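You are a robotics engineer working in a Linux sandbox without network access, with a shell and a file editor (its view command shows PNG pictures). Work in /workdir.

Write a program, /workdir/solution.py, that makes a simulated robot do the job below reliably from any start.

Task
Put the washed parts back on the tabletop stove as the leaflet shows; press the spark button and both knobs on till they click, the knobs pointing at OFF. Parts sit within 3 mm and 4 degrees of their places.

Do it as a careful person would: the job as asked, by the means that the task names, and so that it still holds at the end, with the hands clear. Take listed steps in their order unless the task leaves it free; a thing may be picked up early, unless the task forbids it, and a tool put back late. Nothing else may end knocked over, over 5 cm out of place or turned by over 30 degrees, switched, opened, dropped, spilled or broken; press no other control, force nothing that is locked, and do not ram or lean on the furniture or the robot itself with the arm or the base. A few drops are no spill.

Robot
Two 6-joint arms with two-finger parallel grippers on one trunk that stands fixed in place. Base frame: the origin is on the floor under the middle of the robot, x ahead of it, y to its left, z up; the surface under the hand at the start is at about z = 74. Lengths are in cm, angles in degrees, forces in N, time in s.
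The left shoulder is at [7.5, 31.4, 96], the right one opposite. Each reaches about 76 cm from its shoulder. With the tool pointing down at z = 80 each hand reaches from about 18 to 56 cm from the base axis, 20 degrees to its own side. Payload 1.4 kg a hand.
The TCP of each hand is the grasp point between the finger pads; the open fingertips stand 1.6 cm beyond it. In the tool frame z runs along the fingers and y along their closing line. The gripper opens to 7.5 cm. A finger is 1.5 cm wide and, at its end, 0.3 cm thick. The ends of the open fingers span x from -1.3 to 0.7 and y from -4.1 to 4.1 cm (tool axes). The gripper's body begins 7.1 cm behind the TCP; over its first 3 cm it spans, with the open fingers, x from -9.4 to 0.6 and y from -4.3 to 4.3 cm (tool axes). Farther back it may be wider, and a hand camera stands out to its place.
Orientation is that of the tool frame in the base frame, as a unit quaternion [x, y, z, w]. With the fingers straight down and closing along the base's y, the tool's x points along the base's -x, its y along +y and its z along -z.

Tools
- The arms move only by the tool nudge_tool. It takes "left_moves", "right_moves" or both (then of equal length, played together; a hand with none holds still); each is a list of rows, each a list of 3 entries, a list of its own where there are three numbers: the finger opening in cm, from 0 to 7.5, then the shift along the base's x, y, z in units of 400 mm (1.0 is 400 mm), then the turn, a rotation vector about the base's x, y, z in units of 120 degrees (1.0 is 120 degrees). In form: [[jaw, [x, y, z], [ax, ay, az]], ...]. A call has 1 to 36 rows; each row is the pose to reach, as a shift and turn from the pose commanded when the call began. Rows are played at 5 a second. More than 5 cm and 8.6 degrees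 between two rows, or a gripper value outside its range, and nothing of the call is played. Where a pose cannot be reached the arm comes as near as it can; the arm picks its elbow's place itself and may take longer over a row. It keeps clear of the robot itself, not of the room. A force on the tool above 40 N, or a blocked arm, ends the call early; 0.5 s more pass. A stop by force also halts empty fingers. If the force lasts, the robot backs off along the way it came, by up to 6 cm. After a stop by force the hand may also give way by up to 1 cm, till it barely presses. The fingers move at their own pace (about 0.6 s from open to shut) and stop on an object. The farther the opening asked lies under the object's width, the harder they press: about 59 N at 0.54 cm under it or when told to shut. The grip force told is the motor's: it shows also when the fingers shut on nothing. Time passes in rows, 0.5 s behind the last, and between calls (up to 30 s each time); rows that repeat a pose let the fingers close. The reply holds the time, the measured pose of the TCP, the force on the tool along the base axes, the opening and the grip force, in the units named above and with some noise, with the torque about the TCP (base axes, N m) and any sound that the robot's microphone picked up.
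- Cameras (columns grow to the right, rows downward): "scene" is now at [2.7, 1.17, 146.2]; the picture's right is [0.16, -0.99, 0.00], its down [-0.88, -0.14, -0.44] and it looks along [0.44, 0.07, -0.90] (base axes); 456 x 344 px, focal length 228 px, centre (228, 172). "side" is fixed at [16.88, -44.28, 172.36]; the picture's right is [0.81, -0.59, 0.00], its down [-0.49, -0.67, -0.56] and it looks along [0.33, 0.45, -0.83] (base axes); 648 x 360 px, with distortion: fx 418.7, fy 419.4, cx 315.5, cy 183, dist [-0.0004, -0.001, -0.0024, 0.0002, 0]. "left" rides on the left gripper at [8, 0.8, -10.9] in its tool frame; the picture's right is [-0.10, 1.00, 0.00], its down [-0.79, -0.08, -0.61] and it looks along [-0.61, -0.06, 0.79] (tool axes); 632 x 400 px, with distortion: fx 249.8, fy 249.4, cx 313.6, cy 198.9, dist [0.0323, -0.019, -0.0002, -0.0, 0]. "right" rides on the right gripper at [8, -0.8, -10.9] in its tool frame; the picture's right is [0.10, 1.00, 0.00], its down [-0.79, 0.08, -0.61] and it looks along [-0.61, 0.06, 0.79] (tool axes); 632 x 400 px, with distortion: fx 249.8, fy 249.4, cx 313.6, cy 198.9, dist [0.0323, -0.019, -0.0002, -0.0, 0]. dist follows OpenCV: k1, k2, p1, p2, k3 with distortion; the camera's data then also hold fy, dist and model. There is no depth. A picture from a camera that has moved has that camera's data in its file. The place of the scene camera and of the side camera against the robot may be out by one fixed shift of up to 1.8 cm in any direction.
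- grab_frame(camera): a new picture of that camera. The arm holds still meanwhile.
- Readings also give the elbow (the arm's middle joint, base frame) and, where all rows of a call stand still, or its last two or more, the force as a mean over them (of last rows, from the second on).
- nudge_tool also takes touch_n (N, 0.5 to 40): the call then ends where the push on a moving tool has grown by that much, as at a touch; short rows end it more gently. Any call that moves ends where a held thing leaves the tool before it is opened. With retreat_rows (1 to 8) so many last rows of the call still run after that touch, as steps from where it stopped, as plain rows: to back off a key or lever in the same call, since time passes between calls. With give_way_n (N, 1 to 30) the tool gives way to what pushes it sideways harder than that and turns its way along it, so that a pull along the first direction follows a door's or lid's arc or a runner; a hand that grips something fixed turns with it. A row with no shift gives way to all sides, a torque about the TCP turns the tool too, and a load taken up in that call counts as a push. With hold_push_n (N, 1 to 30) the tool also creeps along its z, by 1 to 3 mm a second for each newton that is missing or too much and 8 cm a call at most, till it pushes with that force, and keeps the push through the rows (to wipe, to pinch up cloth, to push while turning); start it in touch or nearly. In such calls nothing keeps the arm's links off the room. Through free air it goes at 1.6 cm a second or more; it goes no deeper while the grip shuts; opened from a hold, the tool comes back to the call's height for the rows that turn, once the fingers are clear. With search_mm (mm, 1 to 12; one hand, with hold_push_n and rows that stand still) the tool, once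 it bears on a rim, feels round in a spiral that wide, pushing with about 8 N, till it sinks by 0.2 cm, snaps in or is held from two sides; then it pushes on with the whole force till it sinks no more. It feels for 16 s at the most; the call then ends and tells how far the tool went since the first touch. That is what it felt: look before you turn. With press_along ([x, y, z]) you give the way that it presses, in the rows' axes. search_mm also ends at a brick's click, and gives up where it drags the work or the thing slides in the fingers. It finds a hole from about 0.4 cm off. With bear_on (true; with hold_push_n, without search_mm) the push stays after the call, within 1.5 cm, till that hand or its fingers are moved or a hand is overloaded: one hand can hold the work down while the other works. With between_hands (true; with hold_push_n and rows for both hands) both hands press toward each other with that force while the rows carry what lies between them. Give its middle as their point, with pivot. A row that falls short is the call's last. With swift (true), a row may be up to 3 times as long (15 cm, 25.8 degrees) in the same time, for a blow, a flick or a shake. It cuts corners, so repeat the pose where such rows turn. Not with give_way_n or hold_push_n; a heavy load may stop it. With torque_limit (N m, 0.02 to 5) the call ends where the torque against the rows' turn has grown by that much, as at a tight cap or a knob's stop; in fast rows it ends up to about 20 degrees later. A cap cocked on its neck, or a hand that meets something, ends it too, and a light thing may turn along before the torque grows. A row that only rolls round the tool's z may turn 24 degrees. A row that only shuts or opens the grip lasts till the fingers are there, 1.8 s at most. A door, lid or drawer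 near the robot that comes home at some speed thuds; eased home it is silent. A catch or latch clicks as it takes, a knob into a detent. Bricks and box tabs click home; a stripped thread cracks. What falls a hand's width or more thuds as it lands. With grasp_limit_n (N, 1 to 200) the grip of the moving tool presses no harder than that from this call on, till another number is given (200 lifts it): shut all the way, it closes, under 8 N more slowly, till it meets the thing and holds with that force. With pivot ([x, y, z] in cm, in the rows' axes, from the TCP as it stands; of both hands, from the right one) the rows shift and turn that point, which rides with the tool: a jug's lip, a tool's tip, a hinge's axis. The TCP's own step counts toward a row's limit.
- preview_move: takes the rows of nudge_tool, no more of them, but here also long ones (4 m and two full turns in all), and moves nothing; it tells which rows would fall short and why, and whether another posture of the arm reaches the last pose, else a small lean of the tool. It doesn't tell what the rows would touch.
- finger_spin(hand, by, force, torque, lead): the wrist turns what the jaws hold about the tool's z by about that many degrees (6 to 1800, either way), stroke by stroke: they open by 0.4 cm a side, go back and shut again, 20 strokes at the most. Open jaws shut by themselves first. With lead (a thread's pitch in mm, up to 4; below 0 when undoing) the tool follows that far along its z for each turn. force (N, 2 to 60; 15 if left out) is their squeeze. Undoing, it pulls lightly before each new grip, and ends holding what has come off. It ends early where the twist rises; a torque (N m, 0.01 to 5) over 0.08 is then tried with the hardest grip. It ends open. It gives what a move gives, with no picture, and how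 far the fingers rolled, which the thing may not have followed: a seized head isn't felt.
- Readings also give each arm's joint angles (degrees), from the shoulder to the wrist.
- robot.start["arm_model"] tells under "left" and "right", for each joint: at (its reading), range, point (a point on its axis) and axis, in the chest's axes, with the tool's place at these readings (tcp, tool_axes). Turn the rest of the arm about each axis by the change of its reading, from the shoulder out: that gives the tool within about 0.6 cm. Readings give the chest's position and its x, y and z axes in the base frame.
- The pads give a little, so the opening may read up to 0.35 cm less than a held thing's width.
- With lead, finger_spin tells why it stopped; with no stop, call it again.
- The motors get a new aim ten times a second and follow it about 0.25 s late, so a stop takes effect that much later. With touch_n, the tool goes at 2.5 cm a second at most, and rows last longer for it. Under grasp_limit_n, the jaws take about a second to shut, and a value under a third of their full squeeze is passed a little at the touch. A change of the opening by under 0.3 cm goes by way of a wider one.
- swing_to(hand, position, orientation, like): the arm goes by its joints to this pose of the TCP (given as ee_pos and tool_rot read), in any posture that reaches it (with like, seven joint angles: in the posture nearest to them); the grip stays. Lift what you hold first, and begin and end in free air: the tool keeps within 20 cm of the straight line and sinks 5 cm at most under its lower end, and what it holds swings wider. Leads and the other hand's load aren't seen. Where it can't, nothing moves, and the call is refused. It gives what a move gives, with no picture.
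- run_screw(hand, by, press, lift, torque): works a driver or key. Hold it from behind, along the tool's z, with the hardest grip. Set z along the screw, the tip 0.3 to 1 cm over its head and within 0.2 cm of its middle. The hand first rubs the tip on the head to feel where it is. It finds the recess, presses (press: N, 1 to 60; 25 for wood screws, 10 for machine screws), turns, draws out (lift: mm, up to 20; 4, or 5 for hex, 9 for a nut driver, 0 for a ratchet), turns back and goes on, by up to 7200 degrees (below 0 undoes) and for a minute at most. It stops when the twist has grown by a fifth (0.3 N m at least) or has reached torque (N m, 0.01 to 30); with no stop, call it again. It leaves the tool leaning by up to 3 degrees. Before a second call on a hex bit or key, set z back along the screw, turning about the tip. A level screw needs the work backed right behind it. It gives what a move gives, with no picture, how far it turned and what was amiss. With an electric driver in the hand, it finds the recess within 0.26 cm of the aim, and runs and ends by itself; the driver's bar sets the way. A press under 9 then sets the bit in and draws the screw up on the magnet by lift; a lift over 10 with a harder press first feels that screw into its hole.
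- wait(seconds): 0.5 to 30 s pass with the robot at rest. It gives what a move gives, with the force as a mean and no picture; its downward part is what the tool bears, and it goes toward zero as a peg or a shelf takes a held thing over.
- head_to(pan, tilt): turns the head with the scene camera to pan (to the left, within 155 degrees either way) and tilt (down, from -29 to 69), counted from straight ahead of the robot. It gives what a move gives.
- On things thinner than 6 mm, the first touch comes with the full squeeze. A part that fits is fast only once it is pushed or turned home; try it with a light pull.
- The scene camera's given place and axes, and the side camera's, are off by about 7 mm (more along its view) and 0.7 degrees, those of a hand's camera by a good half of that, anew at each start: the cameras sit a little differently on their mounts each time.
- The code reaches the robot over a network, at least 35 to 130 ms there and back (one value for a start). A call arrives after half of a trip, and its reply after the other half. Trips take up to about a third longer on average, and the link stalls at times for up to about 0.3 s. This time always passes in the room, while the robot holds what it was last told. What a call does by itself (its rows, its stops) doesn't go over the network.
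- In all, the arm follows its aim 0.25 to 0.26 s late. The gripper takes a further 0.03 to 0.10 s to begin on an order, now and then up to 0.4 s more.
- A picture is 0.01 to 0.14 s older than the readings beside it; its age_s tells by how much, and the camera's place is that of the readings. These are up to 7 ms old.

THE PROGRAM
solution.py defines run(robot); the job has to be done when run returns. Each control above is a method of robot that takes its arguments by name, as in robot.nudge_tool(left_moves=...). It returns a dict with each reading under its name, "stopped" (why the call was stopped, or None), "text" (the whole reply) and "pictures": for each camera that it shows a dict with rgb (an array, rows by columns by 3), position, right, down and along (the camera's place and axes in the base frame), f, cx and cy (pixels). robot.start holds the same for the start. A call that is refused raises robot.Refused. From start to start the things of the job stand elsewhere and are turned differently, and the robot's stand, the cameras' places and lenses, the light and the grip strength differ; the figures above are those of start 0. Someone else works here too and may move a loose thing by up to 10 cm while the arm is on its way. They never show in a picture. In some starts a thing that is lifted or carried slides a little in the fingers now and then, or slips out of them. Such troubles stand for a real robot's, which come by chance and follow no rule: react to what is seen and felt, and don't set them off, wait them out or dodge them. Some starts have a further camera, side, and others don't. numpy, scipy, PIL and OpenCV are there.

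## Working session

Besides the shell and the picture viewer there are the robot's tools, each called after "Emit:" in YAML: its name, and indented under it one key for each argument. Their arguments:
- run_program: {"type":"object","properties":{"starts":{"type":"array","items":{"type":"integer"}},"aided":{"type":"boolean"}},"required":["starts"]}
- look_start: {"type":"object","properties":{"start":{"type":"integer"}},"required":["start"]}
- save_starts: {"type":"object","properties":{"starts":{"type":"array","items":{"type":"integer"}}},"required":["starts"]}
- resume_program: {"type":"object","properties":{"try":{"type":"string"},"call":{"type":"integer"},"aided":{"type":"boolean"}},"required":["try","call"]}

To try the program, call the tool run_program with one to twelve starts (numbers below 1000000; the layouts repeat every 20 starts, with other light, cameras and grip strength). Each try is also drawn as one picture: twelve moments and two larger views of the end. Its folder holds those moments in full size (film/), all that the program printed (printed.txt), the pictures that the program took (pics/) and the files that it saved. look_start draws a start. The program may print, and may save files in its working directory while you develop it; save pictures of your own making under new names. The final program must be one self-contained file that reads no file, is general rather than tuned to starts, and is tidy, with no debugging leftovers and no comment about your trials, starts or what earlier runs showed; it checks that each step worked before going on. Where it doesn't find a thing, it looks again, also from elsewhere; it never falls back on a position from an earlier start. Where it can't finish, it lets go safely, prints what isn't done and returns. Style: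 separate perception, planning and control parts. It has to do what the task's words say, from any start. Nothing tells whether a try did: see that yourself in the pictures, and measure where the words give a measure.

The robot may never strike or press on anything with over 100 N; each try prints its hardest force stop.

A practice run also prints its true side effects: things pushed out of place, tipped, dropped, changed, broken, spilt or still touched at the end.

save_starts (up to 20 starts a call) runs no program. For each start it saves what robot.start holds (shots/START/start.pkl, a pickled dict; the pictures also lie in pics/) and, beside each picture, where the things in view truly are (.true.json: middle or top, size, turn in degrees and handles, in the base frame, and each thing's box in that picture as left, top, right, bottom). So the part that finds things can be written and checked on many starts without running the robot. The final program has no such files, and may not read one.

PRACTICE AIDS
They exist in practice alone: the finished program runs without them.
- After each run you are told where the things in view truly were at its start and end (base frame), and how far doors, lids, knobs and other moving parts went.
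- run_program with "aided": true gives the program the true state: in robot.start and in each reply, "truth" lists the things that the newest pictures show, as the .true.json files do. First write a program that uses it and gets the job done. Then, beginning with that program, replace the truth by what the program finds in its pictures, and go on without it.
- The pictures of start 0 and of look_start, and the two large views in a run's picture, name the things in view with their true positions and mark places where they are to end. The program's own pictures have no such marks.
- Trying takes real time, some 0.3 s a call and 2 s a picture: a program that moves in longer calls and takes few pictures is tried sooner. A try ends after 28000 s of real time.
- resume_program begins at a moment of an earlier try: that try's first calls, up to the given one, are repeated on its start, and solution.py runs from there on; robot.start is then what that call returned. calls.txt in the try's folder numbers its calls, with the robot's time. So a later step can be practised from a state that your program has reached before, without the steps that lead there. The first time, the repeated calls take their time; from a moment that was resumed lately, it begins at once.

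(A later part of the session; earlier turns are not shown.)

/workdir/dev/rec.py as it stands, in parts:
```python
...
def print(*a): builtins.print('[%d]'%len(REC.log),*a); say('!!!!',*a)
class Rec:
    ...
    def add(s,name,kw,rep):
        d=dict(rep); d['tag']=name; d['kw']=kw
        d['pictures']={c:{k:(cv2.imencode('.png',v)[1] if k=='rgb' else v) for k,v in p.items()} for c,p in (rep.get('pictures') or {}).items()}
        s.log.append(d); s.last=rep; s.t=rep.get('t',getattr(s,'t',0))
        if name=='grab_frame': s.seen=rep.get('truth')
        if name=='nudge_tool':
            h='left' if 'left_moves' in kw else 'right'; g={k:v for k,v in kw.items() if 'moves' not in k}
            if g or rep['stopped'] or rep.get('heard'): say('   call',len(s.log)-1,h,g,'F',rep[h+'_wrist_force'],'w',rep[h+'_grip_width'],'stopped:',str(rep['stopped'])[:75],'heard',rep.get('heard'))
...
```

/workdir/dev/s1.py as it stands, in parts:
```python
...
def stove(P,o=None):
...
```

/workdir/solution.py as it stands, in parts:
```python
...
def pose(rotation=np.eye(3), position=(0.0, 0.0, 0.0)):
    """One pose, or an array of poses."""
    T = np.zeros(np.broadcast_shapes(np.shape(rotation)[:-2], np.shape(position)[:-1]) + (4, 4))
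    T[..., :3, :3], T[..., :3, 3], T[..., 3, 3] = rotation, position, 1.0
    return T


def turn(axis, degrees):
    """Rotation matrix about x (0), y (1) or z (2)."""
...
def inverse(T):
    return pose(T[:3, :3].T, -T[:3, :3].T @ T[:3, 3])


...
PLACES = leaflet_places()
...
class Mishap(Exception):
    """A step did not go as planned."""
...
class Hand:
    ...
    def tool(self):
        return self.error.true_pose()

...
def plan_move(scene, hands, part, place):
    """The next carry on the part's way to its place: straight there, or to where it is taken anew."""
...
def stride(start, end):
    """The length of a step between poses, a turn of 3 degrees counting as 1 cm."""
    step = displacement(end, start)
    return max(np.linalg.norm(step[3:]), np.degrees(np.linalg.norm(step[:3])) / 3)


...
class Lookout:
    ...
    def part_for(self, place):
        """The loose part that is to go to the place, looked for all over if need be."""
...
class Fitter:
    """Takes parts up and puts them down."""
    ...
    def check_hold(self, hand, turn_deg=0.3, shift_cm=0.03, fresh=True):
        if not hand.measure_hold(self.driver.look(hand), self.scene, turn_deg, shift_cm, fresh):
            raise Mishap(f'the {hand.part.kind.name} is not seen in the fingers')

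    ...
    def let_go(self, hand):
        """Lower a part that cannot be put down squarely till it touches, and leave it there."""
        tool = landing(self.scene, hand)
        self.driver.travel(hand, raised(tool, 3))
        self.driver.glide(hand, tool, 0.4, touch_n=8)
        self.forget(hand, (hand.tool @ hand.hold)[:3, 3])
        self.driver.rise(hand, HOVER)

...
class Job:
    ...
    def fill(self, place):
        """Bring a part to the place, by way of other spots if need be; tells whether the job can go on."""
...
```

```bash
cd /workdir && cat src/f1_scene.py src/f2_search.py
```

```text
# ======================================================================================
# Perception: where the things and the hands are
# ======================================================================================

class Mishap(Exception):
    """A step did not go as planned."""


class Slip(Mishap):
    """The held part has left the fingers."""


class Doubt(Mishap):
    """A part may not be what it was taken for."""

    def __init__(self, part, message):
        super().__init__(message)
        self.part = part


class NotFound(Mishap):
    """A part has been looked for all over, in vain."""


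class StoveLost(Mishap):
    """A picture does not show the stove where it should."""


@dataclass(eq=False)
class Part:
    kind: Kind
    pose: np.ndarray
    covariance: np.ndarray
    merit: float = 1.0     # of the sighting that told what it is
    checked: bool = False  # by a second look
    place: Place = None    # once it is seen to sit there


class Scene:
    """The things on the table, as far as they have been seen."""

    def __init__(self):
        self.stove, self.leaflets, self.boards, self.parts = None, [], [], []
        self.approached = None    # the place to which a part is on its way

    def landmarks(self, but=None):
        return [(STOVE, self.stove)] + [(p.kind.shape, p.pose) for p in self.parts if p.place and p is not but]

    def things(self, *but):
        return [(STOVE, self.stove)] + [(p.kind.shape, p.pose) for p in self.parts if p not in but]

    def fixtures(self):
        return [(STOVE, self.stove)] + [(LEAFLET, T) for T in self.leaflets] + [(BOARD, T) for T in self.boards]

    def obstacles(self, *but):
        return self.fixtures() + self.things(*but)[1:]

    def goal(self, place):
        return self.stove @ place.local

    def entry(self, place):
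        """Where a part must go in: a support follows its pan, which has some play."""
        goal = self.goal(place)
        for part in self.parts if place.kind is SUPPORT else ():
            if part.place and part.kind is PAN and gap_between(part.pose, goal) < 1:
                return shifted(goal, level(part.pose - goal))
        return goal

    def open_places(self):
        return [place for place in PLACES if not any(p.place is place for p in self.parts)]

    def covered(self, place):
        """Whether a later part sits over this place."""
        return any(gap_between(later.local, place.local) < 1 and later not in self.open_places()
                   for later in PLACES[PLACES.index(place) + 1:])

    def move_stove(self, motion):
        self.stove = motion @ self.stove
        for part in self.parts:
            if part.place:
                part.pose = motion @ part.pose

    def loose(self, kind):
        return [p for p in self.parts if p.kind is kind and not p.place]

    def missing(self):
        return [kind for kind in KINDS
                if sum(p.kind is kind for p in self.parts) < sum(place.kind is kind for place in PLACES)]

    def admit(self, new):
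        """Take in a sighted part, unless better sightings leave no room for it."""
        def clash(part):
            small, large = sorted([part.kind.radius, new.kind.radius])
            may_bear_it = wanted and part.place and part.kind is not new.kind
            return gap_between(part.pose, new.pose) < large < 2.7 * small and not may_bear_it

        wanted = new.kind in self.missing()
        rivals = [p for p in self.parts if clash(p)]
        if not wanted and not any(p.kind is new.kind for p in rivals):
            rivals.append(min(self.parts, key=lambda p: (p.kind is not new.kind, bool(p.place), p.merit)))
        if all(p.merit < new.merit and not p.place for p in rivals):
            self.parts = [p for p in self.parts if p not in rivals] + [new]

    def resting(self, kind, point):
        """The pose and its covariance of a part that stands on what lies under this point."""
        def outside(T, half):
            return (np.abs(carry(inverse(T), point)[:2]) - half).max()

        off_board = min([outside(T, BOARD_HALF) for T in self.boards], default=0.0)
        if outside(self.stove, STOVE_HALF) < 0:
            height, lean, rise = STOVE_TOP, 8.0, 0.6
        elif -0.7 < off_board < kind.radius + 0.7:
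            height, lean, rise = (TABLE + BOARD_TOP) / 2, min(20 / kind.radius, 9.0), 0.3
        else:
            height, lean, rise = BOARD_TOP if off_board < 0 else TABLE, 0.7, 0.2
        return upright(*point[:2], height), kind.doubt(lean, (0.4, 0.4, rise))

    def track(self, part, view, doubt, upset, fresh):
        """Update a part from a picture; False if it isn't there.

        `doubt` is added to the part's covariance, or the greater `upset` if that fits the picture far better.
        A part that was seen just before (`fresh`) is less readily taken to be upset or gone.
        """
        bodies, others = [(part.kind.shape, pose())], self.things(part)
        lead, least = (0.3, 0.45) if fresh else (0.12, 0.53)
        fit = search_pose(view, bodies, part.pose, part.covariance + doubt, others)
        if fit.support + lead < 0.97:
            wide = search_pose(view, bodies, part.pose, part.covariance + upset, others)
            fit = wide if wide.support > fit.support + lead else fit
        if fit.support < least or fit.seen < 20:
            return False
        spin = 0 if part.kind.period else yaw_of(inverse(part.pose) @ fit.pose)
        part.pose, part.covariance = fit.pose @ upright(0, 0, 0, -spin), fit.covariance
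        return True


class Hand:
    """What is known of one hand: where it is, how its camera sits and what it holds."""

    SLIDE = (4, 11, 4), (0.7, 0.25, 0.7)    # turn and shift of a part that slides, in the tool's axes

    def __init__(self, name, reply, picture):
        self.name, self.error = name, ArmError(name)
        self.note(reply)
        self.lens = View(picture)
        self.stated_mount = inverse(self.error.reading) @ self.lens.stated
        self.mount, self.mount_doubt = self.stated_mount, np.diag(spread(0.4, 0.4) ** 2)
        self.aim, self.jaw = self.error.reading, FULL_OPENING    # where the last order would bring it on average
        self.part, self.hold = None, None    # the part in its fingers, and its pose in the tool's frame
        self.sees_stove = False              # in its newest picture
        self.balked = []                     # poses at which it has lately failed

    @property
    def tool(self):
        return self.error.true_pose()

    def note(self, reply):
        rotation = Rotation.from_quat(reply[f'{self.name}_tool_rot']).as_matrix()
        self.error.follow(pose(rotation, reply[f'{self.name}_ee_pos']))
        self.width = reply[f'{self.name}_grip_width']

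    def calibrate(self, picture):
        """Find how the camera sits from where it shows the empty fingers."""
        view = View(picture)
        view.camera = self.mount
        fit = search_pose(view, [(finger_outline(self.name, self.width), pose())], pose(), self.mount_doubt)
        if fit.support > 0.6:
            self.mount = inverse(fit.pose) @ self.mount
            self.mount_doubt = fit.covariance + np.diag(spread(0.05, 0.02) ** 2)
        return fit.support > 0.6

    def view(self, picture):
        view = View(picture)
        self.error.follow(view.stated @ inverse(self.stated_mount))
        view.camera = self.tool @ self.mount
        view.screens = [(gripper_shape(self.name, self.width), inverse(self.mount))]
        return view

    def window(self, points):
        """Which points (camera frame) are well inside the picture and clear of the open gripper."""
        rays = grid(np.arange(-80, 81), np.arange(-80, 81), [50.0])
        free = self.lens.inside(self.lens.pixels(rays))
        free &= ~gripper_shape(self.name, FULL_OPENING).blocks(carry(self.mount, rays), self.mount[:3, 3])
        free = cv2.erode(free.reshape(161, 161).astype(np.uint8), np.ones((7, 7)))
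        cells = np.clip(50 * points[..., :2] / np.maximum(points[..., 2:], 1e-3) + 80.5, 0, 160).astype(int)
        return free[cells[..., 0], cells[..., 1]]

    def locate(self, view, scene):
        """Correct the hand's pose by what the picture shows of the stove; False if it doesn't show it."""
        tool, held = self.tool, [(self.part.kind.shape, self.tool @ self.hold)] if self.part else []
        frame = pose(position=tool[:3, 3])
        bodies = [(shape, inverse(frame) @ T) for shape, T in scene.landmarks(self.part)]
        fit = search_pose(view, bodies, frame, self.error.uncertainty(), held)
        plain = fit.seen > 1200
        if plain and fit.support < 0.6:
            self.error.allow_for_flex()
            fit = search_pose(view, bodies, frame, self.error.uncertainty(), held)
        if fit.support < (0.57 if plain else 0.73) or fit.seen < 100:
            return False
        self.error.learn(frame @ inverse(fit.pose) @ tool, fit.information)
        view.camera = self.tool @ self.mount
        return True

    def looseness(self, hold, turn_deg, shift_cm):
        """The covariance of a held part's pose if it turns and slides this much between the pads."""
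        axes = self.tool[:3, :3]
        effect = np.kron(np.eye(2), axes)
        effect[3:, :3] = np.cross(axes.T, axes @ hold[:3, 3]).T
        return effect @ np.diag(spread(turn_deg, shift_cm) ** 2) @ effect.T

    def measure_hold(self, view, scene, turn_deg, shift_cm, fresh):
        """Update the held part's pose from a picture; False if it isn't seen in the fingers."""
        part, carried = self.part, self.tool @ self.hold
        axes = np.kron(np.eye(2), carried[:3, :3] @ part.pose[:3, :3].T)
        part.pose, part.covariance = carried, axes @ part.covariance @ axes.T
        doubt, upset = self.looseness(self.hold, turn_deg, shift_cm), self.looseness(self.hold, *self.SLIDE)
        found = scene.track(part, view, doubt, upset, fresh) or self.find_swung(view, scene)
        self.hold = inverse(self.tool) @ part.pose
        return found

    def find_swung(self, view, scene):
        """Look for the held part where it hangs if it has swung far round between the pads."""
        part, pads = self.part, pose(position=(0, 0, 0.8))
        holds = [pads @ pose(turn(1, swing)) @ inverse(pads) @ self.hold for swing in (-55, -28, 28, 55)]
        fits = [search_pose(view, [(part.kind.shape, pose())], self.tool @ hold, self.looseness(hold, *self.SLIDE),
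                            scene.things(part)) for hold in holds]
        for fit in sorted(fits, key=lambda fit: -fit.support):
            if fit.support > 0.7 and fit.seen > 60:
                part.pose, part.covariance = fit.pose, fit.covariance
                return True
        return False


# ======================================================================================
# Perception: finding things whose place is not known
# ======================================================================================

def scan(view, shape, T, offsets, others=(), count=48):
    """How well the picture bears out the shape at T when it is shifted by each of the offsets."""
    outline = outline_of(view, [(shape, pose())], T, others, count)
    if outline is None:
        return np.zeros(len(offsets))
    points, normal, tone = outline
    to_camera = inverse(view.camera)
    seen = carry(to_camera @ T, points) + (offsets @ to_camera[:3, :3].T)[:, None]
    return view.agreement(view.pixels(seen.astype(np.float32)), normal, tone).mean(1)


def find_large(view, shape, guess, half, sigma, others=()):
    """Fit a large thing that stands within `half` (x, y) of the guess, turned by up to 24 degrees."""
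    offsets = grid(*(steps(-h, h, 1.0) for h in half), [0.0])
    trials = [pose(turn(2, yaw) @ guess[:3, :3], guess[:3, 3]) for yaw in range(-24, 25, 3)]
    scores = np.array([scan(view, shape, T, offsets, others, 100) for T in trials])
    i, j = np.unravel_index(scores.argmax(), scores.shape)
    return search_pose(view, [(shape, pose())], shifted(trials[i], offsets[j]), sigma, others)


def find_stove(view):
    """The stove's pose from the head's picture, whose camera is corrected to see it level."""
    fit = find_large(view, STOVE, upright(45, 5, STOVE_TOP), (22, 35), spread((0.7, 0.7, 2), 1.2))
    if fit.support < 0.6:
        return None
    stove = upright(*fit.pose[:2, 3], STOVE_TOP, yaw_of(fit.pose))
    view.camera = stove @ inverse(fit.pose) @ view.camera
    return stove


def find_boards(view, stove):
    """The draining boards on either side of the stove."""
    green, sigma = view.greenness(), spread((0.3, 0.3, 2), (1, 1, 0.2))
    fits = [find_large(green, BOARD, stove @ upright(0, side * 35, BOARD_TOP - STOVE_TOP), (10, 10), sigma,
                       [(STOVE, stove)]) for side in (1, -1)]
    return [upright(*fit.pose[:2, 3], BOARD_TOP, yaw_of(fit.pose)) for fit in fits if fit.support > 0.45]


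def find_leaflets(view, stove):
    """The leaflet, which leans back on its stand behind the stove."""
    guess = stove @ upright(27, 0, TABLE - STOVE_TOP) @ pose(turn(1, -58)) @ upright(15, 0, 0)
    fit = find_large(view, LEAFLET, guess, (10, 14), spread((0.5, 2, 2), (1, 1, 0.5)), [(STOVE, stove)])
    return [fit.pose] if fit.support > 0.6 else []


class Coverage:
    """Tiles on the table and on the stove's top, and how much each of them needs a look."""

    TILE = STOVE_HALF / [2, 3]

    def __init__(self, stove):
        local = grid(np.arange(-3, 7) + 0.5, np.arange(-10, 10) + 0.5) * self.TILE
        on_stove = (np.abs(local) < STOVE_HALF).all(1)
        self.tiles = carry(stove, np.c_[local, np.where(on_stove, 0, (TABLE + BOARD_TOP) / 2 - STOVE_TOP)])
        beside = (np.abs(local[:, 1]) > 10) & (np.abs(local[:, 1]) < 52) & (local[:, 0] < 27)
        self.need = np.where(beside & ~on_stove, 1.0, 0.2)
        self.cameras = []    # of the looks so far

    def expect(self, points, radius):
        """Something may have come to lie within the radius of one of these points."""
        distance = np.linalg.norm(self.tiles[:, None, :2] - np.reshape(points, (-1, 3))[:, :2], axis=2).min(1)
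        self.need = np.maximum(self.need, 0.1 + 2 / (1 + (distance / radius) ** 4))
        self.cameras = []

    def note(self, camera, quality):
        self.need *= 1 - 0.85 * quality
        self.cameras.append(camera)


def has_colour(view, kind, T, others):
    paint = kind.paint
    face = view.colour(carry(T, circle(*paint.face)), others)
    if not all(low <= ratio <= high for ratio, (low, high) in zip(face[1:] / face[:-1], paint.colour)):
        return False
    return not face.mean() > paint.shade * view.colour(carry(T, circle(kind.radius + 1.2, 0)), others).mean()


def has_spot(view, kind, T, others):
    paint = kind.paint
    if paint.contrast is None:
        return True
    spot, face = (view.colour(carry(T, points), others).mean() for points in ([paint.spot], circle(*paint.face)))
    return paint.contrast[0] < spot / face < paint.contrast[1]


def candidates(view, kind, tiles):
    """The points on these tiles where the picture suggests the outline of a part of this kind."""
    offsets = grid(*(steps(-side / 2, side / 2, 0.4) for side in Coverage.TILE), [0.0])
    scores = np.concatenate([scan(view, kind.foot or kind.shape, pose(position=tile), offsets) for tile in tiles])
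    points = (tiles[:, None] + offsets).reshape(-1, 3)
    for _ in range(15):
        best = scores.argmax()
        if scores[best] < 0.45:
            break
        yield points[best]
        scores[np.linalg.norm(points - points[best], axis=1) < kind.radius] = 0


def guesses(view, scene, kind, tiles):
    """Poses, with their covariances, at which a part of this kind may stand."""
    eye = view.camera[:3, 3]
    for point in candidates(view, kind, tiles):
        guess, covariance = scene.resting(kind, point)
        guess[:3, 3] = eye + (point - eye) * (guess[2, 3] - eye[2]) / (point[2] - eye[2])
        yield guess, covariance
    if scene.approached and scene.approached.kind is kind and kind in scene.missing():
        guess, covariance = raised(scene.goal(scene.approached), 0.4), kind.doubt(10, (1.0, 1.0, 0.5))
        yield search_pose(view, [(kind.shape, pose())], guess, covariance, scene.landmarks()).pose, covariance


def fit_parts(view, kind, guess, covariance, others):
    """The parts of this kind, however turned, that the picture may show near the guess."""
    if not has_colour(view, kind, guess, others):
        return
    if kind.period:
        offsets, covariance[2, 2] = grid(*[steps(-0.5, 0.5, 0.17)] * 2, [0.0]), np.radians(9) ** 2
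        trials = [guess @ upright(0, 0, 0, yaw) for yaw in np.arange(0, kind.period, 6 if kind.radius > 4 else 10)]
        guess = max(trials, key=lambda T: scan(view, kind.shape, T, offsets, count=100).max())
    elif not has_spot(view, kind, guess, others):
        return
    for yaw in range(0, kind.period or 1, 180):
        fit = search_pose(view, [(kind.shape, pose())], guess @ upright(0, 0, 0, yaw), covariance, others, tries=1)
        if fit.support > 0.64 and fit.seen > 25 and all(test(view, kind, fit.pose, others)
                                                        for test in (has_colour, has_spot)):
            edges = kind.shape.facing(carry(inverse(fit.pose), view.camera[:3, 3]))
            shown = view.open_to(carry(inverse(view.camera) @ fit.pose, edges.points),
                                 [(shape, inverse(view.camera) @ T) for shape, T in others]).mean()
            if shown > 0.55:
                yield Part(kind, fit.pose, fit.covariance, fit.support * shown * (fit.seen / kind.radius) ** 0.1)


def has_gone(view, part, others):
    """Whether the picture plainly shows the spot where a loose part was, but not the part."""
    to_camera = inverse(view.camera)
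    around = carry(to_camera @ part.pose, circle(part.kind.radius + 0.5, 0.5))
    if (np.linalg.norm(around, axis=1).max() > 40
            or not view.open_to(around, [(shape, to_camera @ T) for shape, T in others]).all()):
        return False
    offsets = grid(*[steps(-1.0, 1.0, 0.2)] * 2, [0.0])
    scores = scan(view, part.kind.foot or part.kind.shape, part.pose, offsets, others)
    return scores.max() < 0.4 or not has_colour(view, part.kind, shifted(part.pose, offsets[scores.argmax()]), others)


def find_parts(view, scene, kinds, tiles):
    """Add to the scene the parts of these kinds that the picture shows on the tiles."""
    others = scene.landmarks() + [(LEAFLET, T) for T in scene.leaflets]
    for kind in kinds:
        for guess, covariance in guesses(view, scene, kind, tiles):
            for part in fit_parts(view, kind, guess, covariance, others):
                scene.admit(part)
```

```bash
cd /workdir && cat src/d_arm.py src/e_vision.py
```

```text
# ======================================================================================
# Model of an arm: its kinematics, and how far the hand truly is from its readings
# ======================================================================================

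HANDS = ('left', 'right')
SHOULDER = {'left': np.array([6.0, 30.0, 96.0]), 'right': np.array([6.0, -30.0, 96.0])}
UPPER_ARM, FOREARM, FOREARM_BEND = 26.4, np.hypot(6.0, 24.5), np.arctan2(6.0, 24.5)
WRIST = np.array([-4.4, 0.0, -16.63])    # in the tool's frame
JOINT_RANGE = np.array([[-148, 148], [-88, 118], [2, 163], [-88, 88], [2, 178], [-118, 118]])
BASE_FRONT, BASE_TOP, CHEST_FRONT = 16.0, 86.5, 11.3    # the arm keeps its hand out of these
HAND_CORNERS = np.array(box((-8.4, 0.7), (-6.4, 6.4), (-7.2,)) + box((0.7,), (-6.4, 6.4), (-5.3,))
                        + box((0.6,), (-4.0, 4.0), (1.6,)) + box((8.9,), (-2.4, 2.4), (-10.2,))
                        + box((10.2,), (-2.4, 2.4), (-12.0,)))


class Posture:
    """The joints that put the tool at a pose, or at each pose of an array."""

    def __init__(self, hand, T):
        x, z = T[..., :3, 0], T[..., :3, 2]
        wrist = T[..., :3, :3] @ WRIST + T[..., :3, 3]
        away = wrist - SHOULDER[hand]
        out = unit(away * [1, 1, 0])
        across = np.cross(UP, out)
        link = unit(z - dot(z, across)[..., None] * across)
        bend_axis = np.cross(across, link) * -1
        shoulder, knuckle = SHOULDER[hand] + 2.0 * out, wrist - 7.4 * link
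        far, high = dot(knuckle - shoulder, out), (knuckle - shoulder)[..., 2]
        span = np.hypot(far, high)
        fold = np.arccos(np.clip((span ** 2 - UPPER_ARM ** 2 - FOREARM ** 2) / (2 * UPPER_ARM * FOREARM), -1, 1))
        lift = np.arctan2(far, high) - np.arctan2(FOREARM * np.sin(fold), UPPER_ARM + FOREARM * np.cos(fold))
        pitch = np.arctan2(dot(link, out), link[..., 2]) % (2 * np.pi)
        elbow = shoulder + UPPER_ARM * (np.sin(lift)[..., None] * out + np.cos(lift)[..., None] * UP)
        self.T, self.out = T, out
        self.joints = np.degrees(np.stack([
            np.arctan2(out[..., 1], out[..., 0]), lift, fold + FOREARM_BEND,
            pitch - lift - fold - FOREARM_BEND, np.arccos(-dot(z, across)),
            np.arctan2(dot(x, np.cross(bend_axis, z)), -dot(x, bend_axis))], -1))
        self.slack = UPPER_ARM + FOREARM - span
        self.hinges = [(SHOULDER[hand], UP), (shoulder, across), (elbow, across), (knuckle, across),
                       (wrist, bend_axis), (wrist, z)]

    @cached_property
    def leeway(self):
        """Degrees to the nearest end of a joint's range; 1 cm to the robot's body counts as 3."""
        x, _, z = np.moveaxis(self.T[..., :3, :3] @ HAND_CORNERS.T + self.T[..., :3, 3:], -2, 0)
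        to_body = np.minimum(np.maximum(x - BASE_FRONT, z - BASE_TOP), x - CHEST_FRONT).min(-1)
        to_ends = np.minimum(self.joints - JOINT_RANGE[:, 0], JOINT_RANGE[:, 1] - self.joints).min(-1)
        return np.minimum(to_ends, 3 * to_body)

    def possible(self, leeway, slack):
        return (self.leeway > leeway) & (self.slack > slack)


class ArmError:
    """A Kalman filter on what parts the true pose of a hand from its reading.

    Its state holds, six numbers each: the joints' zero errors, the place of the arm, the place
    of the tool on the wrist, the joints' play, their sag, and a rest that fades as the hand moves.
    """

    REST = spread(0.12, 0.06)

    def __init__(self, hand):
        self.hand = hand
        self.state = np.r_[np.zeros(6), 0, -0.01, 0, 0, 0, 0, 0, 0.003, 0, 0.04, 0, -0.2,
                           -0.085, -0.025, 0, 0, -0.05, -0.01, 0, 0, 0, 0.06, 0.05, 0.07, np.zeros(6)]
        self.covariance = np.diag(np.r_[
            1.0, 1.0, 1.0, 3.0, 3.0, 3.0, spread((0.3, 0.2, 1.2), (1.4, 1.4, 0.4)), spread(0.15, 0.07),
            [0.03] * 6, 0, 0.005, 0.005, 0.04, 0.04, 0.04, self.REST] ** 2)
        self.play = np.zeros(6)
        self.reading = None

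    def follow(self, reading):
        """Take note of the hand's newest reading."""
        if self.reading is not None:
            before, now = (Posture(self.hand, T).joints for T in (self.reading, reading))
            self.play = np.clip(self.play + (now - before) / 0.15, -1, 1)
            step = displacement(reading, self.reading)
            self.unsettle(np.linalg.norm(step[3:]) / 25 + np.linalg.norm(step[:3]))
        self.reading = reading

    def unsettle(self, amount):
        keep = np.r_[np.ones(30), np.full(6, np.exp(-amount))]
        self.state = self.state * keep
        self.covariance = self.covariance * np.outer(keep, keep)
        self.covariance[30:, 30:] += np.diag((1 - keep[30:] ** 2) * self.REST ** 2)

    def allow_for_flex(self):
        """The arm bears on something and may be bent by it."""
        self.covariance[30:, 30:] += np.diag(spread(0.8, 0.35) ** 2)

    def design(self, T):
        """How each number of the state displaces a hand that reads T."""
        tcp, hinges = T[..., :3, 3], Posture(self.hand, T).hinges
        weight_at = 0.6 * hinges[-1][0] + 0.4 * tcp
        joints, moments = np.zeros(T.shape[:-2] + (6, 6)), np.zeros(T.shape[:-2] + (1, 6))
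        for i, (point, axis) in enumerate(hinges):
            joints[..., :3, i], joints[..., 3:, i] = np.radians(axis), np.radians(np.cross(axis, tcp - point))
            moments[..., 0, i] = dot(np.cross(UP, weight_at - point), axis)
        rest, tool = np.eye(6) + 0 * joints, 0 * joints
        base = rest.copy()
        base[..., 3:, :3] = np.cross((tcp - [40, 5, 80])[..., None, :], np.eye(3))
        tool[..., :3, :3] = tool[..., 3:, 3:] = T[..., :3, :3]
        return np.concatenate([joints, base, tool, joints * self.play, joints * moments, rest], -1)

    def true_pose(self):
        return displaced(self.reading, self.design(self.reading) @ self.state)

    def uncertainty(self):
        design = self.design(self.reading)
        return design @ self.covariance @ design.T

    def reading_for(self, T):
        reading = T
        for _ in range(3):
            reading = displaced(T, -self.design(reading) @ self.state)
        return reading

    def learn(self, found, information):
        """Take in a fit of the true pose that had true_pose() and uncertainty() as its prior."""
        design, before = self.design(self.reading), self.uncertainty()
        gain = self.covariance @ design.T @ np.linalg.inv(before)
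        after = np.linalg.inv(np.linalg.inv(before) + information)
        self.state = self.state + gain @ (displacement(found, self.reading) - design @ self.state)
        self.covariance = self.covariance - gain @ (before - after) @ gain.T


# ======================================================================================
# Perception: pictures, and fitting shapes to their edges
# ======================================================================================

class View:
    """A picture with its lens, the camera's best known pose and what hides things in it."""

    def __init__(self, picture):
        self.picture, self.rgb = picture, picture['rgb']
        self.height, self.width = self.rgb.shape[:2]
        self.focal = np.array([picture['f'], picture.get('fy', picture['f'])])
        self.centre = np.array([picture['cx'], picture['cy']])
        self.distortion = np.array(picture.get('dist', np.zeros(5)), float)
        axes = np.c_[picture['right'], picture['down'], picture['along']]
        self.stated = pose(Rotation.from_matrix(axes).as_matrix(), picture['position'])
        self.camera = self.stated
        self.screens = []    # (shape, pose in the camera's frame): the gripper

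    @cached_property
    def light(self):
        """The picture in linear light, in which blur leaves an edge in its place."""
        return (255 * np.linspace(0, 1, 256) ** 2.2).astype(np.float32)[self.rgb]

    def greenness(self):
        """The same view in grey, light where green outweighs red."""
        red, green, _ = cv2.split(cv2.GaussianBlur(self.rgb.astype(np.float32), (0, 0), 0.6))
        grey = np.clip(120 + 500 * (green - red) / (green + red + 40), 90, 160).astype(np.uint8)
        view = View({**self.picture, 'rgb': np.dstack([grey] * 3)})
        view.camera, view.screens = self.camera, self.screens
        return view

    def pixels(self, points):
        """Pixels of points given in the camera's frame."""
        xy = points[..., :2] / np.maximum(points[..., 2:], 0.5)
        k1, k2, p1, p2, _ = self.distortion
        x, y = xy[..., 0], xy[..., 1]
        r2 = np.minimum(x * x + y * y, 2.6)
        gain = 1 + r2 * (k1 + k2 * r2)
        bent = np.stack([x * gain + 2 * p1 * x * y + p2 * (r2 + 2 * x * x),
                         y * gain + 2 * p2 * x * y + p1 * (r2 + 2 * y * y)], -1)
        return bent * self.focal + self.centre

    def project(self, points):
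        return self.pixels(carry(inverse(self.camera), points))

    def inside(self, pixels, border=3):
        return ((pixels > border) & (pixels < [self.width - 1 - border, self.height - 1 - border])).all(-1)

    def sample(self, pixels):
        maps = pixels.astype(np.float32).reshape(len(pixels), -1, 2)
        values = cv2.remap(self.light, maps, None, cv2.INTER_CUBIC, borderMode=cv2.BORDER_REPLICATE)
        return np.maximum(values, 0).reshape(pixels.shape[:-1] + (3,))

    def open_to(self, points, others=()):
        """Which points (camera frame) are in the picture and hidden by nothing."""
        free = self.inside(self.pixels(points)) & (points[:, 2] > 1)
        for shape, T in [*self.screens, *others]:
            if free.any():
                back = inverse(T)
                free[free] = ~shape.blocks(carry(back, points[free]), back[:3, 3])
        return free

    def colour(self, points, others=()):
        """The median colour at these points (base frame); not a number if most of them are hidden."""
        to_camera = inverse(self.camera)
        points = carry(to_camera, points)
        free = self.open_to(points, [(shape, to_camera @ T) for shape, T in others])
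        if free.mean() < 0.4:
            return np.full(3, np.nan)
        return np.median((self.sample(self.pixels(points[free])) / 255) ** (1 / 2.2), axis=0) + 0.03

    def edges_of(self, shape, T, others=()):
        """Visible edges of a shape at pose T in the camera's frame."""
        edges = shape.facing(inverse(T)[:3, 3])
        return edges.only(self.open_to(carry(T, edges.points), others))

    def trace(self, edges, T):
        """Pixels of edge points, outward normals there, and pixels of edge for each point."""
        points = carry(T, edges.points)
        pixels = self.pixels(points)
        along = (self.pixels(points + 0.01 * edges.tangent @ T[:3, :3].T) - pixels) / 0.01
        out = self.pixels(points + 0.01 * edges.outward @ T[:3, :3].T) - pixels
        normal = unit(along)[:, ::-1] * [1, -1]
        normal *= np.where((normal * out).sum(1) < 0, -1, 1)[:, None]
        return pixels, normal, np.linalg.norm(along, axis=1) * edges.length

    def contrast(self, pixels, normal, tone, offsets):
        """Edge strength at evenly spaced offsets along the normals: absolute and relative."""
        step = offsets[1] - offsets[0]
        half = max(1, round(0.7 / step))
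        wide = np.r_[offsets[0] + step * np.arange(-half, 0), offsets,
                     offsets[-1] + step * np.arange(1, half + 1)]
        line = pixels[:, None] + wide[:, None] * normal[:, None]
        aside = 1.2 * (normal[:, ::-1] * [1, -1])[:, None]
        colour = (self.sample(line) + self.sample(line + aside) + self.sample(line - aside)) / 3
        change = (colour[:, 2 * half:] - colour[:, :-2 * half]) / (2 * half * step)
        grey = change.mean(2)
        hue = change - grey[..., None]
        strength = np.sqrt(np.where(grey * tone[:, None] > 0, 0.25 * grey, grey) ** 2 + 2 * dot(hue, hue))
        return strength, strength / (2.2 * (colour[:, half:-half].mean(2) + 3.5))

    def match(self, pixels, normal, tone, reach):
        """Offset of the picture's edge from each point along its normal, and its clarity.

        A slope that goes on for 3 pixels on both sides is the border of a shadow and doesn't count.
        """
        step = 0.5 if reach < 5 else 1.0
        far, wide = round(3 / step), np.arange(-reach - 3, reach + 3 + step / 2, step)
        strength, relative = self.contrast(pixels, normal, tone, wide)
        offsets = wide[far:-far]
        far_before, before, here, after, far_after = (strength[:, far + i:len(wide) - far + i]
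                                                      for i in (-far, -1, 0, 1, far))
        sharpness = np.clip((0.7 - np.minimum(far_before, far_after) / (here + 1e-6)) / 0.3, 0, 1)
        clarity = np.where((here >= before) & (here > after), sharpness * clearness(relative[:, far:-far]), 0)
        merit = clarity * here ** 0.3 * np.exp(-0.7 * (offsets / reach) ** 2)
        at = np.arange(len(pixels)), merit.argmax(1)
        bend = np.minimum(before[at] - 2 * here[at] + after[at], -1e-6)
        fine = np.clip(0.5 * (before[at] - after[at]) / bend, -0.5, 0.5)
        return offsets[at[1]] + step * fine, clarity[at]

    @cached_property
    def edge_map(self):
        """For each pixel: its edge as a doubled angle, scaled by clearness, and the grey slope."""
        smooth = cv2.GaussianBlur(self.rgb.astype(np.float32), (0, 0), 1.2)
        gx, gy = (cv2.Sobel(smooth, -1, *order) / 8 for order in ((1, 0), (0, 1)))
        grey_x, grey_y = gx.mean(2), gy.mean(2)
        gx, gy = (np.dstack([grey, 1.4 * (g - grey[..., None])]) for g, grey in ((gx, grey_x), (gy, grey_y)))
        doubled = np.dstack([dot(gx, gx) - dot(gy, gy), 2 * dot(gx, gy)])
        relative = np.linalg.norm(doubled, axis=2) ** 0.5 / (smooth.mean(2) + 30)
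        return np.dstack([unit(doubled) * clearness(1.3 * relative)[..., None], grey_x, grey_y]).astype(np.float32)

    def agreement(self, pixels, normal, tone):
        """From 0 to 1: how well the picture bears out edges at these pixels (trials x points)."""
        found = cv2.remap(self.edge_map, pixels.astype(np.float32), None, cv2.INTER_NEAREST)
        nx, ny = normal.T.astype(np.float32)
        aligned = np.maximum(found[..., 0] * (nx * nx - ny * ny) + found[..., 1] * (2 * nx * ny), 0)
        return np.where((found[..., 2] * nx + found[..., 3] * ny) * tone > 0, 0.2 * aligned, aligned)

    def find_mark(self, T, mark, others=()):
        """The middle of a printed mark (x, y, half sizes) on the plane z = 0 of frame T."""
        x, y, half_x, half_y = mark
        xs, ys = np.meshgrid(x + np.linspace(-half_x, half_x, 24), y + np.linspace(-half_y, half_y, 56),
                             indexing='ij')
        grid = carry(T, np.stack([xs, ys, np.zeros_like(xs)], -1))
        if not self.open_to(grid[[0, 12, -1]][:, [0, 14, 28, 42, -1]].reshape(-1, 3), others).all():
            return None
        patch = self.sample(self.pixels(grid))[..., 1]
        paper = np.linspace(patch[:2].mean(0), patch[-2:].mean(0), 24)
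        ink = np.clip(1 - patch / (paper + 1), 0, 1)
        if ink.max() < 0.22 or ink[:, [0, -1]].max() > 0.35 * ink.max():
            return None
        ink = np.clip(ink - 0.1 * ink.max(), 0, None)
        return self.pixels((grid * ink[..., None]).sum((0, 1)) / ink.sum())


def clearness(relative):
    """From 0 for grain to 1 for a plain edge."""
    return relative ** 2 / (relative ** 2 + 0.03 ** 2)


@dataclass
class Fit:
    pose: np.ndarray          # of the shape, in the base frame
    covariance: np.ndarray    # of that pose, as for displaced()
    information: np.ndarray   # what the picture alone tells about it
    support: float            # share of the visible edges that the picture bears out
    seen: float               # pixels of visible edge


def fit_pose(view, bodies, guess, sigma, reaches=(6, 4, 2.5, 2, 2), others=(), start=None):
    """Fit rigidly joined bodies [(shape, pose in the joint frame)] to the picture.

    `guess` is the expected pose of the joint frame, `sigma` its spread (or covariance), and
    `others` are further (shape, pose) in the base frame that may stand in the way.
    """
    prior = np.linalg.inv(sigma) if np.ndim(sigma) == 2 else np.diag(np.asarray(sigma) ** -2.0)
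    to_camera = inverse(view.camera)
    screens = [(shape, to_camera @ T) for shape, T in others]
    T = guess if start is None else start
    information, support, seen = np.zeros((6, 6)), 0.0, 0.0
    for reach in reaches:
        rows = measure_edges(view, bodies, to_camera @ T, screens, reach)
        if rows is None:
            return Fit(T, np.linalg.inv(prior), np.zeros((6, 6)), 0.0, 0.0)
        points, normal, target, weight, clarity = rows
        for _ in range(3):
            world = carry(T, points)
            pixels = view.project(world)
            miss = ((target - pixels) * normal).sum(1)
            slope = np.stack([((view.project(world + 0.01 * axis) - pixels) * normal).sum(1) / 0.01
                              for axis in np.eye(3)], 1)
            J = np.c_[np.cross(world - T[:3, 3], slope), slope]
            inlier = 1 / (1 + (miss / max(0.6, 0.35 * reach)) ** 2) ** 2
            w = weight * clarity * inlier / 0.5 ** 2
            information = J.T @ (J * w[:, None])
            T = displaced(T, np.linalg.solve(information + prior,
                                             J.T @ (w * miss) - prior @ displacement(T, guess)))
        seen = 8 * weight.sum()
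        support = (weight * clarity / (1 + (miss / 1.2) ** 4)).sum() / weight.sum()
    return Fit(T, np.linalg.inv(information + prior), information, float(support), float(seen))


def measure_edges(view, bodies, T, screens, reach):
    """Where the picture shows the bodies' edges and marks; T and screens in the camera's frame."""
    placed = [(shape, T @ local) for shape, local in bodies]
    rows = []
    for i, (shape, local) in enumerate(bodies):
        others = placed[:i] + placed[i + 1:] + screens
        edges = view.edges_of(shape, placed[i][1], others)
        if len(edges.points):
            pixels, normal, extent = view.trace(edges, placed[i][1])
            offset, clarity = view.match(pixels, normal, edges.tone, reach)
            rows.append((carry(local, edges.points), normal, pixels + offset[:, None] * normal,
                         edges.weight * np.minimum(extent / 8, 1), clarity))
        for mark in shape.marks if reach < 5 else ():
            found = view.find_mark(placed[i][1], mark, others)
            if found is not None:
                rows.append((carry(local, [[*mark[:2], 0]] * 2), np.eye(2), np.array([found] * 2),
                             np.full(2, 3.0), np.ones(2)))
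    return [np.concatenate(column) for column in zip(*rows)] if rows else None


def outline_of(view, bodies, T, others, count):
    """Some visible edge points of bodies at T: in their joint frame, with normals and tones."""
    to_camera = inverse(view.camera)
    placed = [(shape, to_camera @ T @ local) for shape, local in bodies]
    screens = [(shape, to_camera @ where) for shape, where in others]
    rows = []
    for i, (shape, local) in enumerate(bodies):
        edges = view.edges_of(shape, placed[i][1], placed[:i] + placed[i + 1:] + screens)
        _, normal, extent = view.trace(edges, placed[i][1])
        rows.append((carry(local, edges.points), normal, edges.tone, edges.weight * extent))
    points, normal, tone, weight = (np.concatenate(column) for column in zip(*rows))
    if weight.sum() < 12:
        return None
    chosen = np.searchsorted(np.cumsum(weight), (np.arange(count) + 0.5) / count * weight.sum())
    return points[chosen], normal[chosen], tone[chosen]


def search_pose(view, bodies, guess, sigma, others=(), tries=3):
    """Like fit_pose(), for a guess that may be out by many pixels."""
    covariance = sigma if np.ndim(sigma) == 2 else np.diag(np.asarray(sigma) ** 2)
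    outline = outline_of(view, bodies, guess, others, 120)
    if outline is None:
        return fit_pose(view, bodies, guess, covariance, others=others)
    points, normal, tone = outline
    random = np.random.default_rng(0)
    root, to_camera = np.linalg.cholesky(covariance), inverse(view.camera)

    def rate(draws):
        steps = draws @ root.T
        turns = to_camera[:3, :3] @ Rotation.from_rotvec(steps[:, :3]).as_matrix() @ guess[:3, :3]
        seen = points @ turns.transpose(0, 2, 1) + carry(to_camera, guess[:3, 3] + steps[:, 3:])[:, None]
        pixels = view.pixels(seen.astype(np.float32))
        return view.agreement(pixels, normal, tone).mean(1) - 0.004 * dot(draws, draws), pixels

    draws = 1.3 * random.normal(size=(3000, 6))
    for width in (0.4, 0.15):
        best = draws[np.argsort(-rate(draws)[0])[:30]]
        draws = np.vstack([best, np.repeat(best, 40, 0) + width * random.normal(size=(1200, 6))])
    merit, pixels = rate(draws)
    fits = []
    while len(fits) < tries and merit.max() > 0 and not any(fit.support > 0.85 for fit in fits):
        i = merit.argmax()
        merit[np.linalg.norm(pixels - pixels[i], axis=2).mean(1) < 3] = 0
        fits.append(fit_pose(view, bodies, guess, covariance, (6, 4, 2.5, 2, 2), others,
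                             displaced(guess, root @ draws[i])))
    fits.append(fit_pose(view, bodies, guess, covariance, others=others))
    return max(fits, key=lambda fit: fit.support * min(fit.seen / 30, 1))
```

```bash
cd /workdir && cat dev/t_dist.py; grep -l "SWUNG" runs/0[12]*/dev.txt | head; grep -h "SWUNG" runs/02*/dev.txt | sort | uniq -c | head; ls runs | grep -v "^02[0-9]_start[0-9]*$" | tail -8
```

```text
_ff=Lookout.find_fixtures
def _mark(scene,i):
    pl=PLACES[i]; scene.parts=[p for p in scene.parts if p.place or gap_between(p.pose,scene.goal(pl))>4]
    scene.parts.append(Part(pl.kind,scene.goal(pl),pl.kind.doubt(0.5,0.1),2.0,True,pl))
def ff(self):
    _ff(self); _mark(self.scene,0); _mark(self.scene,2)
Lookout.find_fixtures=ff
_sv=Job.survey
def sv(self):
    _sv(self); _mark(self.scene,1)
Job.survey=sv
_fill=Job.fill
def fill(self,place):
    return place in PLACES[:4] and _fill(self,place)
Job.fill=fill
018_start63
018_start64
018_start65
018_start66
018_start67
018_start70
018_start90
019_start62
```

```bash
cd /workdir && cat > dev/t_let.py <<'E'

# development only: force the recovery paths
_pick=Fitter.pick; _done=set()
def pick(self,move):
    _pick(self,move)
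    h=move.hand
    if move.part.kind not in _done and not move.catch:
        _done.add(move.part.kind)
        keep=h.hold; pads=pose(position=(0,0,.8)); h.hold=pads@pose(turn(1,40))@inverse(pads)@h.hold
        try:
            self.check_hold(h,0.7,0.05,fresh=False); print('swung test',move.part.kind.name,'off by %.2f'%stride(h.hold,keep))
        except Mishap as e: print('swung test',e)
        h.hold=keep; move.part.pose=h.tool@keep
        self.let_go(h); raise Mishap('forced let_go of '+move.part.kind.name)
Fitter.pick=pick
_as=Job.assemble
def assemble(self):
    global landing
    for place in PLACES[:-1]:
        if not self.fill(place): return
    move=plan_move(self.scene,self.driver.hands,self.lookout.part_for(PLACES[-1]),PLACES[-1]); _pick(self.fitter,move)
    if self.scene.stove[1,3]>10:
        def landing(*a): raise Mishap('forced: no landing')
Job.assemble=assemble
E
cat src/*.py dev/rec.py dev/t_let.py > solution.py; python -c "import ast;ast.parse(open('solution.py').read())"
```

```text
(no output)
```

Emit:
run_program:
  starts: [84,92,61]
  aided: true

```text
start 84: the program ran to its end; ended at 851 s after 480 calls; force stops 0; side effects: none; picture: runs/027_start84/film.png
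truly, at the start (base frame, cm): tabletop stove middle [42.9, 2.3, 78.3], turned -88.0 degrees; drip pan middle [55.9, 43.8, 75.3], turned -88.0 degrees; pan support middle [36.6, 43.0, 77.3], turned -88.0 degrees; large burner head middle [60.5, 29.3, 75.7], turned -88.0 degrees; large flame ring middle [50.6, -23.2, 75.2], turned -90.0 degrees; large burner cap middle [42.5, 28.5, 75.3], turned -88.0 degrees; drip pan middle [57.0, -45.1, 75.3], turned 44.0 degrees; pan support middle [38.0, -39.1, 77.3], turned 88.0 degrees; small burner head middle [59.0, -29.8, 75.7], turned 5.0 degrees; small flame ring middle [51.5, 28.9, 75.2], turned -88.0 degrees; small burner cap middle [38.7, -24.9, 75.3], turned -169.0 degrees; stove knob middle [33.9, 30.4, 76.0], turned 140.0 degrees; stove knob middle [30.4, -24.9, 76.0], turned -126.0 degrees; spark button middle [49.0, -29.0, 75.6], turned -89.0 degrees; green draining board middle [46.1, -32.2, 74.3], turned -90.0 degrees; teal draining board middle [46.7, 37.7, 74.3], turned -88.0 degrees
truly, at the end (base frame, cm): tabletop stove middle [42.9, 2.3, 78.3], turned -88.0 degrees; drip pan middle [46.0, 12.0, 81.3], turned -127.0 degrees; pan support middle [46.0, 11.9, 83.6], turned -88.0 degrees; large burner head middle [45.9, 11.9, 82.5], turned -75.0 degrees; large flame ring middle [45.9, 11.9, 83.6], turned -118.0 degrees; large burner cap middle [46.0, 11.9, 84.4], turned -175.0 degrees; drip pan middle [46.4, -7.2, 81.3], turned 61.0 degrees; pan support middle [46.5, -7.1, 83.6], turned -178.0 degrees; small burner head middle [46.6, -7.1, 82.5], turned 107.0 degrees; small flame ring middle [46.6, -7.0, 83.6], turned -65.0 degrees; small burner cap middle [46.6, -7.0, 84.4], turned -128.0 degrees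; stove knob middle [33.1, 11.5, 82.0], turned -87.0 degrees; stove knob middle [33.7, -7.5, 82.0], turned -89.0 degrees; spark button middle [49.9, -28.3, 75.6], turned -90.0 degrees; teal draining board middle [46.7, 37.7, 74.3], turned -88.0 degrees; green draining board middle [46.1, -32.2, 74.3], turned -90.0 degrees
[38] swung test drip pan off by 0.08
[42] forced let_go of drip pan; trying again
[110] swung test large burner head off by 20.16
[114] forced let_go of large burner head; trying again
[148] swung test small burner head off by 0.03
[152] forced let_go of small burner head; trying again
[185] swung test large flame ring off by 0.04
[189] forced let_go of large flame ring; trying again
[243] swung test small flame ring off by 7.69
[247] forced let_go of small flame ring; trying again
[280] swung test large burner cap off by 0.07
[284] forced let_go of large burner cap; trying again
[318] swung test small burner cap off by 7.81
[322] forced let_go of small burner cap; trying again
[355] swung test pan support off by 4.19
[359] forced let_go of pan support; trying again
[419] swung test stove knob off by 6.12
[423] forced let_go of stove knob; trying again
[481] Not done: spark button.

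start 92: the program ran to its end; ended at 938 s after 527 calls; force stops 0; side effects: none; picture: runs/027_start92/film.png
truly, at the start (base frame, cm): tabletop stove middle [50.6, 18.0, 78.3], turned -90.0 degrees; drip pan middle [60.6, 58.9, 75.3], turned -90.0 degrees; pan support middle [41.3, 58.9, 77.3], turned -90.0 degrees; large burner head middle [64.6, 44.2, 75.7], turned -90.0 degrees; large flame ring middle [54.3, -6.5, 75.2], turned 69.0 degrees; large burner cap middle [46.6, 44.2, 75.3], turned -90.0 degrees; drip pan middle [65.2, -30.5, 75.3], turned -16.0 degrees; pan support middle [39.9, -31.8, 77.2], turned 80.0 degrees; small burner head middle [67.2, -17.2, 75.7], turned 27.0 degrees; small flame ring middle [55.6, 44.2, 75.2], turned -90.0 degrees; small burner cap middle [44.0, -11.0, 75.3], turned 136.0 degrees; stove knob middle [37.6, 44.2, 76.0], turned -90.0 degrees; stove knob middle [35.9, -5.9, 76.0], turned 25.0 degrees; spark button middle [43.9, -17.7, 75.6], turned -58.0 degrees; green draining board middle [51.1, -17.2, 74.3], turned -90.0 degrees
truly, at the end (base frame, cm): tabletop stove middle [50.6, 18.0, 78.3], turned -90.0 degrees; drip pan middle [54.0, 27.6, 81.3], turned -72.0 degrees; pan support middle [54.1, 27.5, 83.6], turned 90.0 degrees; large burner head middle [53.9, 27.5, 82.5], turned -80.0 degrees; large flame ring middle [53.9, 27.4, 83.6], turned 144.0 degrees; large burner cap middle [54.0, 27.5, 84.4], turned -170.0 degrees; drip pan middle [54.0, 8.4, 81.3], turned -1.0 degrees; pan support middle [53.9, 8.5, 83.6], turned 180.0 degrees; small burner head middle [54.0, 8.6, 82.5], turned 26.0 degrees; small flame ring middle [54.0, 8.5, 83.6], turned -70.0 degrees; small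 burner cap middle [54.1, 8.5, 84.4], turned 125.0 degrees; stove knob middle [41.2, 27.5, 82.0], turned -89.0 degrees; stove knob middle [41.2, 8.5, 82.0], turned -91.0 degrees; spark button middle [44.0, -17.6, 75.6], turned -62.0 degrees; teal draining board middle [51.1, 53.2, 74.3], turned -90.0 degrees
[41] swung test drip pan off by 0.11
[45] forced let_go of drip pan; trying again
[83] the drip pan has slipped from the fingers; trying again
[121] swung test large burner head off by 16.96
[125] forced let_go of large burner head; trying again
[163] swung test small burner head off by 14.53
[167] forced let_go of small burner head; trying again
[201] swung test large flame ring off by 0.03
[205] forced let_go of large flame ring; trying again
[256] swung test small flame ring off by 13.51
[260] forced let_go of small flame ring; trying again
[296] swung test large burner cap off by 0.46
[300] forced let_go of large burner cap; trying again
[332] swung test small burner cap off by 21.73
[336] forced let_go of small burner cap; trying again
[374] swung test pan support off by 2.17
[378] forced let_go of pan support; trying again
[391] the pan support has slipped from the fingers; trying again
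[461] swung test stove knob off by 8.41
[465] forced let_go of stove knob; trying again
[521] forced: no landing; trying again
[522] forced: no landing; trying again
[523] forced: no landing; trying again
[528] Not done: spark button.

start 61: the program ran to its end; ended at 926 s after 532 calls; force stops 0; side effects: none; picture: runs/027_start61/film.png
truly, at the start (base frame, cm): tabletop stove middle [40.7, 18.0, 78.3], turned -90.0 degrees; drip pan middle [51.5, 57.8, 75.3], turned -91.0 degrees; pan support middle [32.2, 58.0, 77.3], turned -91.0 degrees; large burner head middle [55.3, 43.1, 75.7], turned -91.0 degrees; large flame ring middle [67.5, -12.4, 74.6], turned 30.0 degrees; large burner cap middle [37.3, 43.3, 75.3], turned -91.0 degrees; drip pan middle [54.5, -30.7, 75.3], turned -31.0 degrees; pan support middle [30.4, -31.3, 77.3], turned -16.0 degrees; small burner head middle [52.9, -11.0, 75.7], turned -109.0 degrees; small flame ring middle [46.3, 43.2, 75.2], turned -91.0 degrees; small burner cap middle [41.6, -10.6, 75.3], turned 179.0 degrees; stove knob middle [29.0, 41.9, 76.0], turned 24.0 degrees; stove knob middle [30.4, -7.1, 76.0], turned -152.0 degrees; spark button middle [32.5, -12.5, 75.6], turned -170.0 degrees; green draining board middle [39.7, -17.3, 74.3], turned -88.0 degrees; teal draining board middle [41.9, 52.2, 74.3], turned -91.0 degrees
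truly, at the end (base frame, cm): tabletop stove middle [40.7, 18.0, 78.3], turned -90.0 degrees; drip pan middle [44.0, 27.5, 81.3], turned -136.0 degrees; pan support middle [43.9, 27.4, 83.6], turned -180.0 degrees; large burner head middle [43.9, 27.5, 82.5], turned 150.0 degrees; large flame ring middle [44.0, 27.5, 83.6], turned -166.0 degrees; large burner cap middle [44.0, 27.4, 84.4], turned 169.0 degrees; drip pan middle [44.0, 8.4, 81.3], turned 76.0 degrees; pan support middle [43.9, 8.4, 83.6], turned 90.0 degrees; small burner head middle [44.0, 8.5, 82.5], turned -150.0 degrees; small flame ring middle [43.9, 8.5, 83.6], turned 149.0 degrees; small burner cap middle [43.9, 8.4, 84.4], turned -129.0 degrees; stove knob middle [31.2, 27.5, 82.0], turned -89.0 degrees; stove knob middle [31.2, 8.5, 82.0], turned -89.0 degrees; spark button middle [32.5, -12.6, 75.6], turned -170.0 degrees; teal draining board middle [41.9, 52.2, 74.3], turned -91.0 degrees; sauced tortilla middle [55.2, -64.6, 75.9]
[44] swung test drip pan off by 0.56
[48] forced let_go of drip pan; trying again
[120] swung test large burner head off by 2.84
[124] forced let_go of large burner head; trying again
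[161] swung test small burner head off by 0.01
[165] forced let_go of small burner head; trying again
[200] swung test large flame ring off by 13.28
[204] forced let_go of large flame ring; trying again
[254] swung test small flame ring off by 4.22
[258] forced let_go of small flame ring; trying again
[295] swung test large burner cap off by 0.02
[299] forced let_go of large burner cap; trying again
[332] swung test small burner cap off by 0.03
[336] forced let_go of small burner cap; trying again
[372] swung test pan support off by 3.84
[376] forced let_go of pan support; trying again
[466] swung test stove knob off by 13.61
[470] forced let_go of stove knob; trying again
[525] forced: no landing; trying again
[526] forced: no landing; trying again
[527] forced: no landing; trying again
[533] Not done: spark button.
```

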